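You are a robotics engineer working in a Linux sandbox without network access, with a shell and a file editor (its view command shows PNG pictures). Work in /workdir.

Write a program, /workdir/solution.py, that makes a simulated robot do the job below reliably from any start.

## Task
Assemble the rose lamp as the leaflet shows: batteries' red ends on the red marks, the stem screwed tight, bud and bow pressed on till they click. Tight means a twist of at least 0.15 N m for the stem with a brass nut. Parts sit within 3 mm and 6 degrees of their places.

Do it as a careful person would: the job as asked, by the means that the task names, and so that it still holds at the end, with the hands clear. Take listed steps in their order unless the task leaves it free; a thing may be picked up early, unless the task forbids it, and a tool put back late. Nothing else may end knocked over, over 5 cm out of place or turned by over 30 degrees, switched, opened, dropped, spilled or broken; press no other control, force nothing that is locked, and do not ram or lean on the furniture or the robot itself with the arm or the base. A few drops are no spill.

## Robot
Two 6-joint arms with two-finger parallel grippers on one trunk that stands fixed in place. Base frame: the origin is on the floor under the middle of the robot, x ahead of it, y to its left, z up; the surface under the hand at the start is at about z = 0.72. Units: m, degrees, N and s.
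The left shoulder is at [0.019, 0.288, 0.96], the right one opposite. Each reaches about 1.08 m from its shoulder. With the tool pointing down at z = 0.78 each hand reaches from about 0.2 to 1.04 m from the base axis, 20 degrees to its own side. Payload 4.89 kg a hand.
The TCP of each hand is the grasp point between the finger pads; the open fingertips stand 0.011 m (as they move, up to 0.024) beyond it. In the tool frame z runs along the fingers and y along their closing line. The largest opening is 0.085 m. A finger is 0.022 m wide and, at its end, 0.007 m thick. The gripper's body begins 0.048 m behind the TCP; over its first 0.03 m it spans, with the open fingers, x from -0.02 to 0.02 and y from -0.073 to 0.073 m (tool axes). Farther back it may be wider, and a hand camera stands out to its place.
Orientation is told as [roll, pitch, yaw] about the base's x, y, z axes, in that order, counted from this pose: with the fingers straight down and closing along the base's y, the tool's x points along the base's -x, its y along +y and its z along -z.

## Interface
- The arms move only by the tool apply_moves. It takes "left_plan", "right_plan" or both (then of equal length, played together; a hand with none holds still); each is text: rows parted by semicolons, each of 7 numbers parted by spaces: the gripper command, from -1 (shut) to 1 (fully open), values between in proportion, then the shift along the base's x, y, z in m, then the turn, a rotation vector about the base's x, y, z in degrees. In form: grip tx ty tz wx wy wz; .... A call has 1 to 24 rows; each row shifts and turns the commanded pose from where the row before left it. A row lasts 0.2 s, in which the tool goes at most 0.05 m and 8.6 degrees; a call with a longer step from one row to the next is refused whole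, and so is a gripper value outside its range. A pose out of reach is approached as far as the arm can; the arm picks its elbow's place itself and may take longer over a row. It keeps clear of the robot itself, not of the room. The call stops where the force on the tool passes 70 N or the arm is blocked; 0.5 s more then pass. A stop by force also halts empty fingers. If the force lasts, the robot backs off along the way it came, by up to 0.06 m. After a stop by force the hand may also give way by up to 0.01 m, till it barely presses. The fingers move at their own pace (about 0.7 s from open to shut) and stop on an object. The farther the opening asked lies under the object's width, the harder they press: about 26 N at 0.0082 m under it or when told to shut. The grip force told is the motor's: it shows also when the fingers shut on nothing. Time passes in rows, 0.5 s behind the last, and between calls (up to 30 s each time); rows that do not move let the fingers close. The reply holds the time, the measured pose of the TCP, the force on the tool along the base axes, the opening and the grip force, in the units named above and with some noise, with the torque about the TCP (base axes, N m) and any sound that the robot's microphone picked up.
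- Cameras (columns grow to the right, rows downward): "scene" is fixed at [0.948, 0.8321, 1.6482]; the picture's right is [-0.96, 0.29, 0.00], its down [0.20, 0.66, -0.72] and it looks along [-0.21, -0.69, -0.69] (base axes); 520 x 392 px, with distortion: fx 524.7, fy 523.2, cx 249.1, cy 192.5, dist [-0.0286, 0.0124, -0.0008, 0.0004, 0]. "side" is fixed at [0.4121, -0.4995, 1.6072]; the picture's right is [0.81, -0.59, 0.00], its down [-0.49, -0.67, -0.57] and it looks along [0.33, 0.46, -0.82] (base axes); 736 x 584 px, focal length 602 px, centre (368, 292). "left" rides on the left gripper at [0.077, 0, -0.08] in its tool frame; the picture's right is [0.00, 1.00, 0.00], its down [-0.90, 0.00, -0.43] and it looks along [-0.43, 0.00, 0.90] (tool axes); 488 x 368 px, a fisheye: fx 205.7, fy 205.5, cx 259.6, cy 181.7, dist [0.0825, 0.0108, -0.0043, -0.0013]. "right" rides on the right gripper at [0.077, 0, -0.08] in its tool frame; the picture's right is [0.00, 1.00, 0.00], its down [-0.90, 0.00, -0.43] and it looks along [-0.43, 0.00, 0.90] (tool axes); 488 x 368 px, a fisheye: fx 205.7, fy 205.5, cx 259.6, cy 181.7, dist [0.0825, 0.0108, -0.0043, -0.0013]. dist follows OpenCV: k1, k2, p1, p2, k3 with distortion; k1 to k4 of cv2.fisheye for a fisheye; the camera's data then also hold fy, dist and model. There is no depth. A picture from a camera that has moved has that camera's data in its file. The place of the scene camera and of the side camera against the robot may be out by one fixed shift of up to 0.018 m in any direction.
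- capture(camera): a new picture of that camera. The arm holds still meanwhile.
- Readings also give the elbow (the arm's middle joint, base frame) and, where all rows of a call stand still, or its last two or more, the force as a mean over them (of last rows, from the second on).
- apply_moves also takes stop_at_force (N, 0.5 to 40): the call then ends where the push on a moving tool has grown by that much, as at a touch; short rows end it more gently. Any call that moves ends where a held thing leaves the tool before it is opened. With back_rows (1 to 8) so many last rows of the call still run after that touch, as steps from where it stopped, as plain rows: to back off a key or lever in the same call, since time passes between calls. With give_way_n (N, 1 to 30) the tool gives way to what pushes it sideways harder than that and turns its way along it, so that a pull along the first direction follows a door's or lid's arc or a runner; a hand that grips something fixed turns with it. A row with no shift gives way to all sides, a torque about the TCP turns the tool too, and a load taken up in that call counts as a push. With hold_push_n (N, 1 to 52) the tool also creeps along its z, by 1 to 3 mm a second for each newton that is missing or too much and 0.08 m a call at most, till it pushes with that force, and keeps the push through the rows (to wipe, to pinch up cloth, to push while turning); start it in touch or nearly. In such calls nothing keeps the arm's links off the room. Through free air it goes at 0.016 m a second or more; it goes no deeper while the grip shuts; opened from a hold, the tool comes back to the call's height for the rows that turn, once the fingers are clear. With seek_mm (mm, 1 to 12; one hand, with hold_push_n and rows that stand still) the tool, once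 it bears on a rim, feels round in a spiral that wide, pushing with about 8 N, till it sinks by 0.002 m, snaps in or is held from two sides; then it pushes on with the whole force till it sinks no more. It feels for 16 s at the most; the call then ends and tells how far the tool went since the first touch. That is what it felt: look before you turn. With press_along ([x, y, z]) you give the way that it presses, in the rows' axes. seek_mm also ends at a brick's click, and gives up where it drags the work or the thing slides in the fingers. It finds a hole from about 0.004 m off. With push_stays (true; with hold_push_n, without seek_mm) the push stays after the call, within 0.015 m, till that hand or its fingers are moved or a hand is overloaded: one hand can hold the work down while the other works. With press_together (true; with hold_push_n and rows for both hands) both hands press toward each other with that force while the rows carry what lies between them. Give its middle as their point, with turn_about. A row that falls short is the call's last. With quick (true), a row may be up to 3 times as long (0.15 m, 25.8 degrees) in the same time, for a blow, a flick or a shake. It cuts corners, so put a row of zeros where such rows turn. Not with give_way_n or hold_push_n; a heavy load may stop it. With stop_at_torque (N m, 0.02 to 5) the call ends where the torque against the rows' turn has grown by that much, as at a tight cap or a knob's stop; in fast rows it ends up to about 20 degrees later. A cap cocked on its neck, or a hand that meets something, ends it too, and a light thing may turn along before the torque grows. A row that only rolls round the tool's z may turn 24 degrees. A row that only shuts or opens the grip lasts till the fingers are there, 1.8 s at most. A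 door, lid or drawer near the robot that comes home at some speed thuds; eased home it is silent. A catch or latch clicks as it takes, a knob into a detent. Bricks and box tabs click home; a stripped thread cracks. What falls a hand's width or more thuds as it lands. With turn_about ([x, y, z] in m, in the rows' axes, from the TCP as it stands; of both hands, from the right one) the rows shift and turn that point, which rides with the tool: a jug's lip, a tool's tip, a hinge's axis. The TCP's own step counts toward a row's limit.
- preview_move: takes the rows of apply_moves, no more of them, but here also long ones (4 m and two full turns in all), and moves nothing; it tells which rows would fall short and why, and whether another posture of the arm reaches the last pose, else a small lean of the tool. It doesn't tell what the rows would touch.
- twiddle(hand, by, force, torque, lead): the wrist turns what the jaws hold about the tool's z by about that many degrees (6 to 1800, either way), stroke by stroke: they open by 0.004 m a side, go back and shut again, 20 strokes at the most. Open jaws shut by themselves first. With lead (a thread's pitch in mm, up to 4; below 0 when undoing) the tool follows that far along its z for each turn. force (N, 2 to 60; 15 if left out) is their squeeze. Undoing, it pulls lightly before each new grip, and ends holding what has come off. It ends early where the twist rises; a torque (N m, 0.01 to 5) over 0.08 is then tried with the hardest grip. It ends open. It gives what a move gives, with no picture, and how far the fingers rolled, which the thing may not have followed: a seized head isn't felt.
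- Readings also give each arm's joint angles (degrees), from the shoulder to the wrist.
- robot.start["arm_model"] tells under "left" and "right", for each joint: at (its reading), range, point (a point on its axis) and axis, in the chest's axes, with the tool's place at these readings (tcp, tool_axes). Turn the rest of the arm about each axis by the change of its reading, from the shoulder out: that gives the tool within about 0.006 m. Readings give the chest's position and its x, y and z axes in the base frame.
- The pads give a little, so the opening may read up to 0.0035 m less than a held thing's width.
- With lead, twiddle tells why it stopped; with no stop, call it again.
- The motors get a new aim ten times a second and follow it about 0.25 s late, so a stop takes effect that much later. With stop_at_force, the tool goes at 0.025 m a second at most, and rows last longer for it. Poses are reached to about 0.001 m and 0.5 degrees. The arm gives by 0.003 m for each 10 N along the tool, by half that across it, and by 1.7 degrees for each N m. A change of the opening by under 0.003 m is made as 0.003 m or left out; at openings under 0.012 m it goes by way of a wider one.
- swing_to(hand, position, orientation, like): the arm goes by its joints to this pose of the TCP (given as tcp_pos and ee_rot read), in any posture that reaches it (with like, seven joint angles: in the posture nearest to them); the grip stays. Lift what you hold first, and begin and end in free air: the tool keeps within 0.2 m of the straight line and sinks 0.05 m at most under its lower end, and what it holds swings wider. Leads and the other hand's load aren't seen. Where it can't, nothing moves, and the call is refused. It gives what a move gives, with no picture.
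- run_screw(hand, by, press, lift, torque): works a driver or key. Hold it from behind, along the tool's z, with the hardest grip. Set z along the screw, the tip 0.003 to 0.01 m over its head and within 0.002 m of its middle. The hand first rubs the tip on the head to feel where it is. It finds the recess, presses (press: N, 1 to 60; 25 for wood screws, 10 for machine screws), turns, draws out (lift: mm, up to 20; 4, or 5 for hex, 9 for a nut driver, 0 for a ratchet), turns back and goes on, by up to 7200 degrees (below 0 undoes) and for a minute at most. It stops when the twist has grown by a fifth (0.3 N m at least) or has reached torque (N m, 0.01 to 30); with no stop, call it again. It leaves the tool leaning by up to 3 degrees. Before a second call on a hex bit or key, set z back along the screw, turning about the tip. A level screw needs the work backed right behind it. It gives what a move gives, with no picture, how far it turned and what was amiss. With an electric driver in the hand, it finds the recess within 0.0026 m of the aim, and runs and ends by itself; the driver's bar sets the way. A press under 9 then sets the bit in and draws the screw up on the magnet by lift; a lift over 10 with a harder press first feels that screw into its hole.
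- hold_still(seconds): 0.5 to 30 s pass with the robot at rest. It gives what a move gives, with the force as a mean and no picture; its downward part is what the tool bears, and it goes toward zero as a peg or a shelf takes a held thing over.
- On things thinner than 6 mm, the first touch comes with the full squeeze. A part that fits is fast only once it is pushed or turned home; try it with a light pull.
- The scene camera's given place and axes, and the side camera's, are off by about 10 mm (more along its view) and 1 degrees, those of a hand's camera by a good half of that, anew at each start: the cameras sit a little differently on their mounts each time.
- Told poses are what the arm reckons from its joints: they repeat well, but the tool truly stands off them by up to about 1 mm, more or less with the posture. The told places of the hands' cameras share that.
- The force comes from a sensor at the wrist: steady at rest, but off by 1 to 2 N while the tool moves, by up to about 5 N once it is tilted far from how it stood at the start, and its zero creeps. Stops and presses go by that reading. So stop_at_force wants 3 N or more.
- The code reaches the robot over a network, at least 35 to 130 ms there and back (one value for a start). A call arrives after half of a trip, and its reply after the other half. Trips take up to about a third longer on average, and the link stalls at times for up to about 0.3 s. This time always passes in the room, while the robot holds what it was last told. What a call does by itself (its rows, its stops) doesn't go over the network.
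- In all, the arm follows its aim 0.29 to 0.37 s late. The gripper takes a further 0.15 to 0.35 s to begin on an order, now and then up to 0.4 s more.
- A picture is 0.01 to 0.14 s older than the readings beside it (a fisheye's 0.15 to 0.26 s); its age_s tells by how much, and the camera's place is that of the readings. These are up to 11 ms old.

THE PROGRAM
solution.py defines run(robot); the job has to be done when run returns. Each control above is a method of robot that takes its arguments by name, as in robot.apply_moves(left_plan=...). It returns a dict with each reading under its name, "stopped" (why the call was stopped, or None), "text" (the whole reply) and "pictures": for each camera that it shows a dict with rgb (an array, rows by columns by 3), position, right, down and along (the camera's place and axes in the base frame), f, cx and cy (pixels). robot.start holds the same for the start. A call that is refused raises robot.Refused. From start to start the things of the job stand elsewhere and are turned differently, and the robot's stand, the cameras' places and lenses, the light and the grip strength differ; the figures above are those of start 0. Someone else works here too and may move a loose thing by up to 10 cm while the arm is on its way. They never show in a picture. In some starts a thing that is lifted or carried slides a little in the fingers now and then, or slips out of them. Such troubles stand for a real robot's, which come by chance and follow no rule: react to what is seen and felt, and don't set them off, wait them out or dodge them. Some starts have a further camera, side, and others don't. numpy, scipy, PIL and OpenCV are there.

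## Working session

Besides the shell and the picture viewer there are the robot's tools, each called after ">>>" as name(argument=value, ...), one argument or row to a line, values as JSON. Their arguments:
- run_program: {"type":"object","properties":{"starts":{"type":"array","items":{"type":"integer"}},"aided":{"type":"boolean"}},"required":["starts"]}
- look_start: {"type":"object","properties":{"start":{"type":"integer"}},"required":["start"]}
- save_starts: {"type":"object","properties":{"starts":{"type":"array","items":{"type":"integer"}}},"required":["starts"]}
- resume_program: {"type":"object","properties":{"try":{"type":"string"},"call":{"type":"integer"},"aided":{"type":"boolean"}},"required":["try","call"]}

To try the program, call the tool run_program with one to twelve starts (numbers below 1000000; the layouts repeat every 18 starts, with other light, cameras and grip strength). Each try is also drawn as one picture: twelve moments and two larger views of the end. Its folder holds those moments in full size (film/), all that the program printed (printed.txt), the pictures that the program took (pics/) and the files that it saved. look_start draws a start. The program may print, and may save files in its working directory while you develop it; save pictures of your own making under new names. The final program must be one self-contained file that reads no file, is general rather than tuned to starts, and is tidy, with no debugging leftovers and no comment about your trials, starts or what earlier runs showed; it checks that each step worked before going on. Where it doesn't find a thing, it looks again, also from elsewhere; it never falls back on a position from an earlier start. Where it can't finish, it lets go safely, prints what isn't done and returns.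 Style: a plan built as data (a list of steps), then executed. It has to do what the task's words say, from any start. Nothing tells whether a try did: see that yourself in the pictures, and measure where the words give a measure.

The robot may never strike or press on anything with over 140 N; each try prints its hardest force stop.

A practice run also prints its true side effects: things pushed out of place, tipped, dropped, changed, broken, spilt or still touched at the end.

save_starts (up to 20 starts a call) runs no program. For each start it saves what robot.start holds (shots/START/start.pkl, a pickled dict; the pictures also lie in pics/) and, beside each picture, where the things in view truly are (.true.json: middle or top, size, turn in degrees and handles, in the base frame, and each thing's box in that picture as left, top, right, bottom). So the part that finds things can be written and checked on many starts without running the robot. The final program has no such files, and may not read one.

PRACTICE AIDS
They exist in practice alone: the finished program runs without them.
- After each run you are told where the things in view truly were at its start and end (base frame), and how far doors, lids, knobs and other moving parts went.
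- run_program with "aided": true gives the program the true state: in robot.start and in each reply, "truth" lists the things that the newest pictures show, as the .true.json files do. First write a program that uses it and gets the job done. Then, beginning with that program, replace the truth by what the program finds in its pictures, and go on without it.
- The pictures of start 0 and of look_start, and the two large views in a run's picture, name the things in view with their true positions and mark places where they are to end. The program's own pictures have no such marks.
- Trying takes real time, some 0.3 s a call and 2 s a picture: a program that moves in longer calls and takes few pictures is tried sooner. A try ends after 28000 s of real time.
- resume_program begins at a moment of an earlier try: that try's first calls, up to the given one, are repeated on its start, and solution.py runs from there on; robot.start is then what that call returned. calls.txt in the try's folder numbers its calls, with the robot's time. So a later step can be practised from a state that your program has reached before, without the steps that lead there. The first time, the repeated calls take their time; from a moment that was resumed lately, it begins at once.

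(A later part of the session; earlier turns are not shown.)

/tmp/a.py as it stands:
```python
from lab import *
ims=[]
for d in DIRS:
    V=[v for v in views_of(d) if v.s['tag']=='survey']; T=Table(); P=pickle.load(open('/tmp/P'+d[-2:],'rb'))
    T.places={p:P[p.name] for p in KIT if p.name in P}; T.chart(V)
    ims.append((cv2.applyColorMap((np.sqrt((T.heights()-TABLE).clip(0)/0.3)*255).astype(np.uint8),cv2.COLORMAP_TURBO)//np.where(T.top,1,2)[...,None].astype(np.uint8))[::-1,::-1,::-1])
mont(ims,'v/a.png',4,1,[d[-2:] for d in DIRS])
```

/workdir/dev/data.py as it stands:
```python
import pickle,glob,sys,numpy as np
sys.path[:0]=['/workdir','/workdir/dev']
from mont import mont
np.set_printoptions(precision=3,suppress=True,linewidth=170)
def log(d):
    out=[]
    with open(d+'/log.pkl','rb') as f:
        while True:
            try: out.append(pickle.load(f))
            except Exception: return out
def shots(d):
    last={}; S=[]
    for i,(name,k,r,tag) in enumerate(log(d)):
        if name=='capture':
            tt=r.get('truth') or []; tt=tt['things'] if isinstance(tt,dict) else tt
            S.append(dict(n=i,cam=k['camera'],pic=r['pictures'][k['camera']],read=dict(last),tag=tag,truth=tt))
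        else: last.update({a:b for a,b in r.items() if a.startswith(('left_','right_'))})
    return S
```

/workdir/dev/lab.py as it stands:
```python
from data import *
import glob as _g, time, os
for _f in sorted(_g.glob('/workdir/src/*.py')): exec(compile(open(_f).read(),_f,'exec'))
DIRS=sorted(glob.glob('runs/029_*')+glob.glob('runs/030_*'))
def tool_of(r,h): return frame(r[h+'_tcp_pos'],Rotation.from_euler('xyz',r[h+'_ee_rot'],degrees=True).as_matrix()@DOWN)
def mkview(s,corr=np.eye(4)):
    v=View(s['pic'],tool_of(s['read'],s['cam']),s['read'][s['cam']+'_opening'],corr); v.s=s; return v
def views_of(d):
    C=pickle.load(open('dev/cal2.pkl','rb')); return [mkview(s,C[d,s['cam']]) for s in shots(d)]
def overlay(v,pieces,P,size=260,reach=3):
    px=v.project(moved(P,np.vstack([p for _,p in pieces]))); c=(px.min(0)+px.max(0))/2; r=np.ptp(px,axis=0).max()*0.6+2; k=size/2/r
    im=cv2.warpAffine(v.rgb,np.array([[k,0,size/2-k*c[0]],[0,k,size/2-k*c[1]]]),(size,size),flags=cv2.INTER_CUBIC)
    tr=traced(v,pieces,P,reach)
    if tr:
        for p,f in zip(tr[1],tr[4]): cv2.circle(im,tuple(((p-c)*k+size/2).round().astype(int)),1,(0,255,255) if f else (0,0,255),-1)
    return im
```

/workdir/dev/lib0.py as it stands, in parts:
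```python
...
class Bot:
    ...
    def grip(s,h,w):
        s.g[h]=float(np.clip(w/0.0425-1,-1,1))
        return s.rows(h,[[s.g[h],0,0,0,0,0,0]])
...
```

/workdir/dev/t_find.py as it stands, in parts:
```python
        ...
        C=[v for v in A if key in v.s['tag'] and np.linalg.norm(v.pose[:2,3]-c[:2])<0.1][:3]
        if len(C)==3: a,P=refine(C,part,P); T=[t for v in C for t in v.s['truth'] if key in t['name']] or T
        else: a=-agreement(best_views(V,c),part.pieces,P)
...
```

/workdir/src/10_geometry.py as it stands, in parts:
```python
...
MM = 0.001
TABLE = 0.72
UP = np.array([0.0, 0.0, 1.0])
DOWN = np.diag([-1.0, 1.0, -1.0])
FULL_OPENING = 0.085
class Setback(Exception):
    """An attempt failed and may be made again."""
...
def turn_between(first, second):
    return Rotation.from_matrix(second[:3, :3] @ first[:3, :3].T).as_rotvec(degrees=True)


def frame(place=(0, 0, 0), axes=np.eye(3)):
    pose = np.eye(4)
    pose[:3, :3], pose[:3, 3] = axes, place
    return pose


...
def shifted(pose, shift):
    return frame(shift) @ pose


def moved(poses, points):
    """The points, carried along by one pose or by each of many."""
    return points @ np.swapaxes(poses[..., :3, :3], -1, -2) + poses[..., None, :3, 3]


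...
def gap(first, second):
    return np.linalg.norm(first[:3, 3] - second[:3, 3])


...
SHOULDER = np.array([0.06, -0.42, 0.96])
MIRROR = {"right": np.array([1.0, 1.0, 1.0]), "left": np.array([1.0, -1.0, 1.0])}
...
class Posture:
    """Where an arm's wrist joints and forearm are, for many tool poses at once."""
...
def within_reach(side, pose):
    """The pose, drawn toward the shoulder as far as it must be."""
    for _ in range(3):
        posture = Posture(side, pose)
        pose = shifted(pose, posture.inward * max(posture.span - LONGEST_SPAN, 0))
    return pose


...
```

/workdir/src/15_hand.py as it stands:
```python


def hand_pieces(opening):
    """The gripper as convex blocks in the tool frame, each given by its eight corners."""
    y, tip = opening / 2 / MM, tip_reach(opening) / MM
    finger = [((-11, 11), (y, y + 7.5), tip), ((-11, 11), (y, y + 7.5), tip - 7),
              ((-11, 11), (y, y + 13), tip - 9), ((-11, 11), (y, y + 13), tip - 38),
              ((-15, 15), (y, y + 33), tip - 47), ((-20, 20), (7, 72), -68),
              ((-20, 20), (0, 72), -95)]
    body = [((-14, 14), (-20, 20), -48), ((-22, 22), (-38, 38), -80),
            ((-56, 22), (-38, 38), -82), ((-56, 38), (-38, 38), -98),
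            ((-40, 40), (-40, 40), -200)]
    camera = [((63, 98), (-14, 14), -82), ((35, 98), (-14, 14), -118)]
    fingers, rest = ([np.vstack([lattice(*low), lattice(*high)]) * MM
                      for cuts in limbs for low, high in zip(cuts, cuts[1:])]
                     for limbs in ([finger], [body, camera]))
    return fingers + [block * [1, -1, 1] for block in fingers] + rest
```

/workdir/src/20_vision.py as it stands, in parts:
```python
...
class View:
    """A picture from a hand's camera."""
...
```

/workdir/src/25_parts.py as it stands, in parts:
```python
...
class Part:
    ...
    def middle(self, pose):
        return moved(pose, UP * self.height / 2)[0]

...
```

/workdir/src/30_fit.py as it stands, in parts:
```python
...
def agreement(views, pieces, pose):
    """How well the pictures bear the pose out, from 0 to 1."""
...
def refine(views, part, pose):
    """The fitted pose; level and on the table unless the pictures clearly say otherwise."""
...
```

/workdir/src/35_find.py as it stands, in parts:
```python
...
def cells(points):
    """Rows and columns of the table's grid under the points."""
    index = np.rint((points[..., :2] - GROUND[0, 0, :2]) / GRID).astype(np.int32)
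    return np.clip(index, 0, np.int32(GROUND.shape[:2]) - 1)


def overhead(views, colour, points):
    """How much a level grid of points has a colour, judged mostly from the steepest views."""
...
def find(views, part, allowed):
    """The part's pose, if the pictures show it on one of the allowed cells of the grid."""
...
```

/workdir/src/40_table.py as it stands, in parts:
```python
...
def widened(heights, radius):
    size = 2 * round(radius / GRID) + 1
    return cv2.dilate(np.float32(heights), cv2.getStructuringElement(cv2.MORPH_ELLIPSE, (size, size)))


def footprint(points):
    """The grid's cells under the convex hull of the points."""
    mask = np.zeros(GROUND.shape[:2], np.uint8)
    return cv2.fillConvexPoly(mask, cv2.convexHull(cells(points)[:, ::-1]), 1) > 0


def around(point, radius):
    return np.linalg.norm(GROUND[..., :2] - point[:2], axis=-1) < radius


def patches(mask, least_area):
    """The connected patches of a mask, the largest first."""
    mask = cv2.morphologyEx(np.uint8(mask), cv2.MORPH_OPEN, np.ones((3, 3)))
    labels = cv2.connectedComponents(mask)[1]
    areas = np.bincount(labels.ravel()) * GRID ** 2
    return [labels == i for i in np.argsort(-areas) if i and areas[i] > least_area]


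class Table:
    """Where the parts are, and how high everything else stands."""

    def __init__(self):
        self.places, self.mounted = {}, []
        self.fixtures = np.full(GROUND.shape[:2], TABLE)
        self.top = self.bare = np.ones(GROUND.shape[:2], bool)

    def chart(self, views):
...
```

View /workdir/v/a.png

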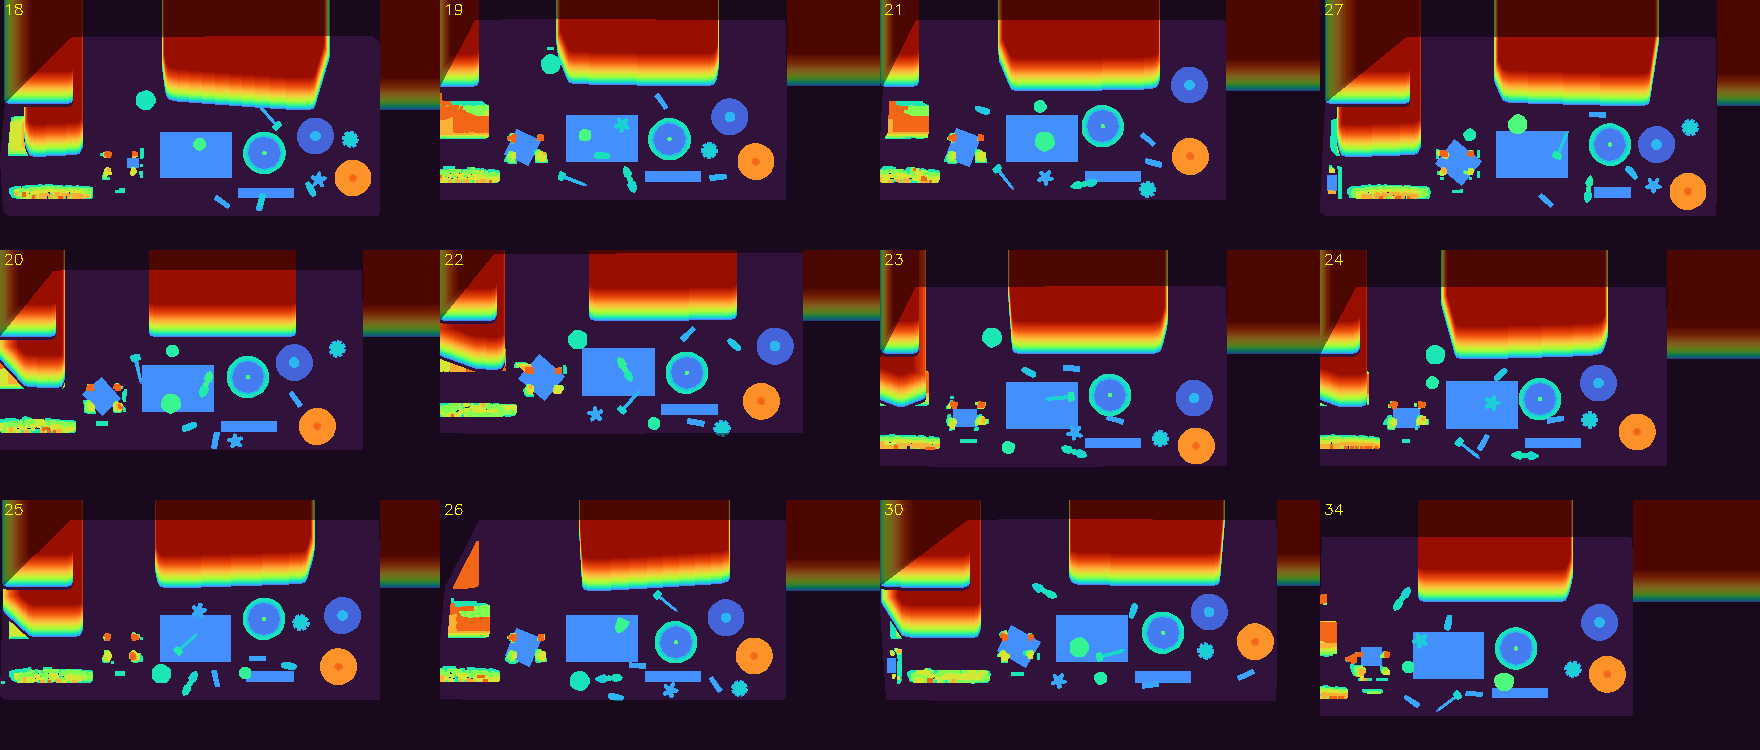

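```bash
cd /workdir && export OMP_NUM_THREADS=1 && python - <<'E'
s=open('src/40_table.py').read()
i=s.index('class Table:')
s=s[:i]+'''def leaflet_heights(sheet):
    """A leaflet leans back from the front edge of the patch that it hides on the table."""
    depth = GRID * np.cumsum(np.cumsum(sheet, axis=0) > 0, axis=0)
    width = depth[-1] > np.median(depth[-1][sheet.any(0)]) - 0.03
    return np.minimum(2.8 * depth, 0.28) * width


class Table:
    """Where the parts are, and how high everything else stands."""

    def __init__(self):
        self.places, self.lamp = {}, [BASE]
        self.fixtures = np.full(GROUND.shape[:2], TABLE)
        self.bare = np.zeros(GROUND.shape[:2], bool)

    def chart(self, views):
        """Maps the bare table top, and the boards, leaflets and other things on it."""
        def seen(colour, height=0.0):
            return overhead(views, colour, GROUND + UP * (TABLE + height))

        if not (bare := patches(seen("table") > 0.5, 0.01)):
            raise Setback("the table is not in sight")
        top = footprint(GROUND[np.any(bare, axis=0)])
        heights = np.zeros(top.shape)
        for board in patches(top & (seen("wood", 0.008) - seen("table", 0.008) > 0.55), 0.0008):
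            corners = cv2.boxPoints(cv2.minAreaRect(np.float32(GROUND[board][:, :2])))
            heights[footprint(corners)] = 0.01
        solid = widened(~top, 0.02) + widened(self.heights() > self.fixtures, 0.012) == 0
        for low, high in itertools.pairwise((0.012, 0.035, 0.065, 0.1, 0.14, 0.185)):
            solid &= seen("wood", low) < 0.4
            heights[cv2.morphologyEx(np.uint8(solid), cv2.MORPH_OPEN, np.ones((3, 3))) > 0] = high
        paper = np.uint8(top & (seen("white") - seen("green") > 0.5))
        for sheet in patches(cv2.morphologyEx(paper, cv2.MORPH_CLOSE, np.ones((7, 7))), 0.008)[::-1]:
            slope = leaflet_heights(footprint(GROUND[sheet]))
            heights = np.where(widened(footprint(GROUND[sheet]), 0.015) + slope > 0, slope, heights)
            heights[:, ~top.any(0)] = slope.max(1, keepdims=True)
        self.fixtures, self.bare = TABLE + heights, top & (heights == 0)

    def heights(self, without=()):
        heights = self.fixtures.copy()
        for part, pose in self.places.items():
            for block in () if part in without else part.blocks:
                points = moved(pose, block)
                np.maximum(heights, points[:, 2].max(), heights, where=footprint(points))
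        return heights

    def search(self, views, part, allowed):
        """Notes where the pictures show the part; tells whether they do."""
        for other, pose in self.places.items():
            if other not in (part, BASE, DOME):
                allowed = allowed & ~around(other.middle(pose), 0.012)
        pose = find(views, part, allowed)
        if pose is not None:
            self.note(part, pose)
        return pose is not None

    def note(self, part, pose):
        """Records a part's place. What is mounted on the base goes along with it."""
        if part is BASE and BASE in self.places:
            shift = (pose - self.places[BASE])[:3, 3]
            self.places.update({other: shifted(self.places[other], shift) for other in self.lamp})
        self.places[part] = pose

    def free_spots(self, part, start, shoulder):
        """Places to set the part down within easy reach of a shoulder, the best first."""
        heights = self.heights([part])
        free, open_air = (GRID * cv2.distanceTransform(np.uint8(mask), cv2.DIST_L2, 5)
                          for mask in (self.bare & (heights == TABLE), heights < TABLE + 0.09))
        costs = (np.linalg.norm((GROUND - start)[..., :2], axis=-1)
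                 - 10 * np.minimum(free, 0.06) - 3 * np.minimum(open_air, 0.14))
        costs[(free < part.points[:, 0].max() + 0.006) | ~around(shoulder, 0.86)] = np.inf
        spots = []
        while len(spots) < 16 and np.isfinite(costs.min()):
            spots.append(GROUND[np.unravel_index(costs.argmin(), costs.shape)])
            costs[around(spots[-1], 0.04)] = np.inf
        return spots


class Clearance:
    """Judges tool poses against what stands on the table."""

    def __init__(self, table, without=()):
        self.maps = {0: table.heights(without)}

    def headroom(self, points, margin):
        if margin not in self.maps:
            self.maps[margin] = widened(self.maps[0], margin)
        below = self.maps[margin][tuple(np.moveaxis(cells(points), -1, 0))]
        return (points[..., 2] - below).min(-1)

    def usable(self, side, poses):
        posture = Posture(side, poses)
        return posture.reachable & (self.headroom(posture.joints, 0.066) > 0.066)

    def airy(self, arm, poses):
        """Whether the arm may pass briskly through each pose with what it holds."""
        points = np.vstack([*hand_points(arm.opening), *([arm.load.points] if arm.load else [])])
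        airy = self.usable(arm.side, poses)
        points = moved(poses[airy], points)
        airy[airy] = (self.headroom(points, 0.018) > 0.012) & (points[..., 2].min(1) > TABLE + 0.055)
        return airy

    def costs(self, side, poses, opening, rise):
        """How tight each pose is for a hand that comes down from `rise` above; inf if too tight."""
        usable = self.usable(side, poses) & Posture(side, shifted(poses, UP * rise)).reachable
        costs = np.where(usable, 0.3 * (Posture(side, poses).roll / 180) ** 2, np.inf)
        fingers, body = (moved(poses[usable], points) for points in hand_points(opening))
        for margin, price in (0.015, 0.2), (0.006, 0.4), (0.003, 1.5), (0, 5):
            depth = np.maximum(0.001 - self.headroom(fingers, margin),
                               0.006 - self.headroom(body, 2 * margin + 0.006))
            costs[usable] += price * np.clip(depth / 0.003, 0, 1)
        blocked = ((depth > 0.012) | (self.headroom(body, 0.003) < 0.002)
                   | (fingers[..., 2].min(1) < TABLE))
        costs[usable] += np.where(blocked, np.inf, 0)
        return costs

    def easiest(self, side, poses, opening, rise, extra=0.0):
        """The number of the least costly pose, or None."""
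        costs = self.costs(side, poses, opening, rise) + extra
        return costs.argmin() if np.isfinite(costs.min()) else None
'''
open('src/40_table.py','w').write(s)

s=open('src/15_hand.py').read()
s+='''

def dotted(block, spacing):
    """Points all over the faces of a block."""
    points = block.reshape(2, 2, 2, 3)
    for _ in range(3):
        count = int(np.linalg.norm(points[:, :, 1] - points[:, :, 0], axis=-1).max() / spacing) + 2
        points = np.linspace(points[:, :, 0], points[:, :, 1], count)
    inner = np.pad(np.ones(np.array(points.shape[:3]) - 2, bool), 1)
    return points[~inner]


def hand_points(opening):
    """Points on the fingers' ends, and on the rest of the hand."""
    ends, rest = [], []
    for block in hand_pieces(opening):
        slim = block[:, 0].max() < 0.012
        (ends if slim else rest).append(dotted(block, 0.005 if slim else 0.016))
    return np.vstack(ends), np.vstack(rest)
'''
open('src/15_hand.py','w').write(s)
s=open('dev/t_find.py').read()
s=s.replace("a,P=refine(C,part,P);","P=refine(C,part,P); a=agreement(C,part.pieces,P);")
open('dev/t_find.py','w').write(s)
E
cat > src/50_arm.py <<'E'


# ---------------------------------------------------------------- the arms

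@dataclass
class Load:
    part: Part
    hold: np.ndarray        # the part's pose in the tool frame
    image: np.ndarray       # where its axis showed in the hand's camera when it was gripped

    @property
    def points(self):
        return moved(self.hold, self.part.points)


class Slip(Setback):
    """The held part has left the fingers."""


class Arm:
    def __init__(self, robot, side):
        self.robot, self.side, self.readings = robot, side, robot.start
        self.shoulder = SHOULDER * MIRROR[side]
        self.grip, self.correction = FULL_OPENING, None
        self.load, self.sounds = None, []

    def read(self, name):
        return np.array(self.readings[f"{self.side}_{name}"])

    @property
    def pose(self):
        axes = Rotation.from_euler("xyz", self.read("ee_rot"), degrees=True).as_matrix()
        return frame(self.read("tcp_pos"), axes @ DOWN)

    @property
    def opening(self):
        return float(self.read("opening"))

    def call(self, control, **arguments):
        """Works a control of the robot and tells why it stopped early, if it did."""
        try:
            self.readings = control(**arguments)
        except self.robot.Refused as refusal:
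            raise Setback(f"the robot refused a move: {refusal}") from refusal
        self.sounds += re.findall(r"\w+", str(self.readings.get("heard") or ""))
        if self.load and self.opening < 0.6 * self.load.part.grip.width * MM:
            raise Slip(f"the {self.load.part.name} slipped out of the fingers")
        return self.readings["stopped"]

    def play(self, rows, **options):
        command = 2 * self.grip / FULL_OPENING - 1
        lines = [" ".join(f"{value:.6f}" for value in (command, *row)) for row in rows]
        for first in range(0, len(lines), 24):
            plan = {f"{self.side}_plan": "; ".join(lines[first:first + 24])}
            if stopped := self.call(self.robot.apply_moves, **plan, **options):
                return stopped
        return None

    def rows(self, poses, pace):
        rows = []
        for start, end in itertools.pairwise([self.pose, *poses]):
            step = np.r_[(end - start)[:3, 3], turn_between(start, end)]
            count = int(max(gap(start, end) / pace, np.linalg.norm(step[3:]) / 8.4)) + 1
            rows += [step / count] * count
        return rows

    def follow(self, poses, pace=0.035):
        if stopped := self.play(self.rows([*poses, poses[-1]], pace)):
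            raise Setback(f"the {self.side} arm was stopped: {stopped}")

    def settle(self, pose, pace=0.015):
        """Goes straight to a pose nearby and corrects what it missed it by."""
        for _ in range(3):
            if gap(self.pose, pose) > 0.0002 or abs(turn_between(self.pose, pose)).max() > 0.25:
                self.follow([pose], pace)

    def feel(self, pose, pace=0.001, force=4):
        """Creeps toward a pose; tells whether a touch ended the move."""
        return bool(self.play(self.rows([pose], pace), stop_at_force=force))

    def rise(self, height):
        goal = within_reach(self.side, shifted(self.pose, UP * height))
        for _ in range(2):
            if gap(self.pose, goal) > 0.001:
                self.follow([goal], 0.012)

    def open_to(self, opening):
        self.grip = min(opening, FULL_OPENING)
        self.play(np.zeros((1, 6)))

    def release(self, opening):
        self.load = None
        self.open_to(opening)

    def look(self):
        self.call(self.robot.hold_still, seconds=0.5)
        picture = self.robot.capture(camera=self.side)["pictures"][self.side]
        correction = np.eye(4) if self.correction is None else self.correction
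        return View(picture, self.pose, self.opening, correction)

    def twist(self, centre, samples=1):
        """The torque on the hand about the upright through a point."""
        twists = []
        for _ in range(samples):
            self.call(self.robot.hold_still, seconds=0.5)
            lever = np.cross(self.read("tcp_pos") - centre, self.read("mean force"))
            twists.append((self.read("moment") + lever)[2])
        return np.mean(twists)
E
./py dev/t_find.py 0 > /tmp/o0 2>&1 & ./py dev/t_find.py 1 > /tmp/o1 2>&1; wait; cat /tmp/o0 /tmp/o1 | grep  '!!'; ./py /tmp/a.py; grep -B3 -A18 "mean force" runs/016_start2/texts.txt | sed -n 1,60p | grep -i "right_.*\(force\|moment\)"; ./py - <<'E'
from lab import *
print([len(p) for p in hand_points(0.03)])
E
```

```text
   !!leaf sleeve none caly -0.80 red  -0.82 pink 0.80 bud -0.66 bow -0.62 dome 0.59
   !!bud a=-0.75 e=1.6 z 0.7200/0.719 cz 0.7291/0.729 tilt 85/90
   !!second battery a=0.49 e=15.2 z 0.7200/0.72 cz 0.7267/0.727 tilt 0/0
   !!dome a=0.00 e=56.2 z 0.7200/0.72 cz 0.8130/0.813 tilt 0/0
   !!pink cup a=0.73 e=1.8 z 0.7296/0.719 cz 0.7449/0.745 tilt 77/80
   !!bud a=0.75 e=0.3 z 0.7200/0.718 cz 0.7295/0.729 tilt 94/90
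[484, 982]Traceback (most recent call last):
  File "/tmp/a.py", line 6, in <module>
    ims.append((cv2.applyColorMap((np.sqrt((T.heights()-TABLE).clip(0)/0.3)*255).astype(np.uint8),cv2.COLORMAP_TURBO)//np.where(T.top,1,2)[...,None].astype(np.uint8))[::-1,::-1,::-1])
                                                                                                                                ^^^^^
AttributeError: 'Table' object has no attribute 'top'
grep: runs/016_start2/texts.txt: No such file or directory
```

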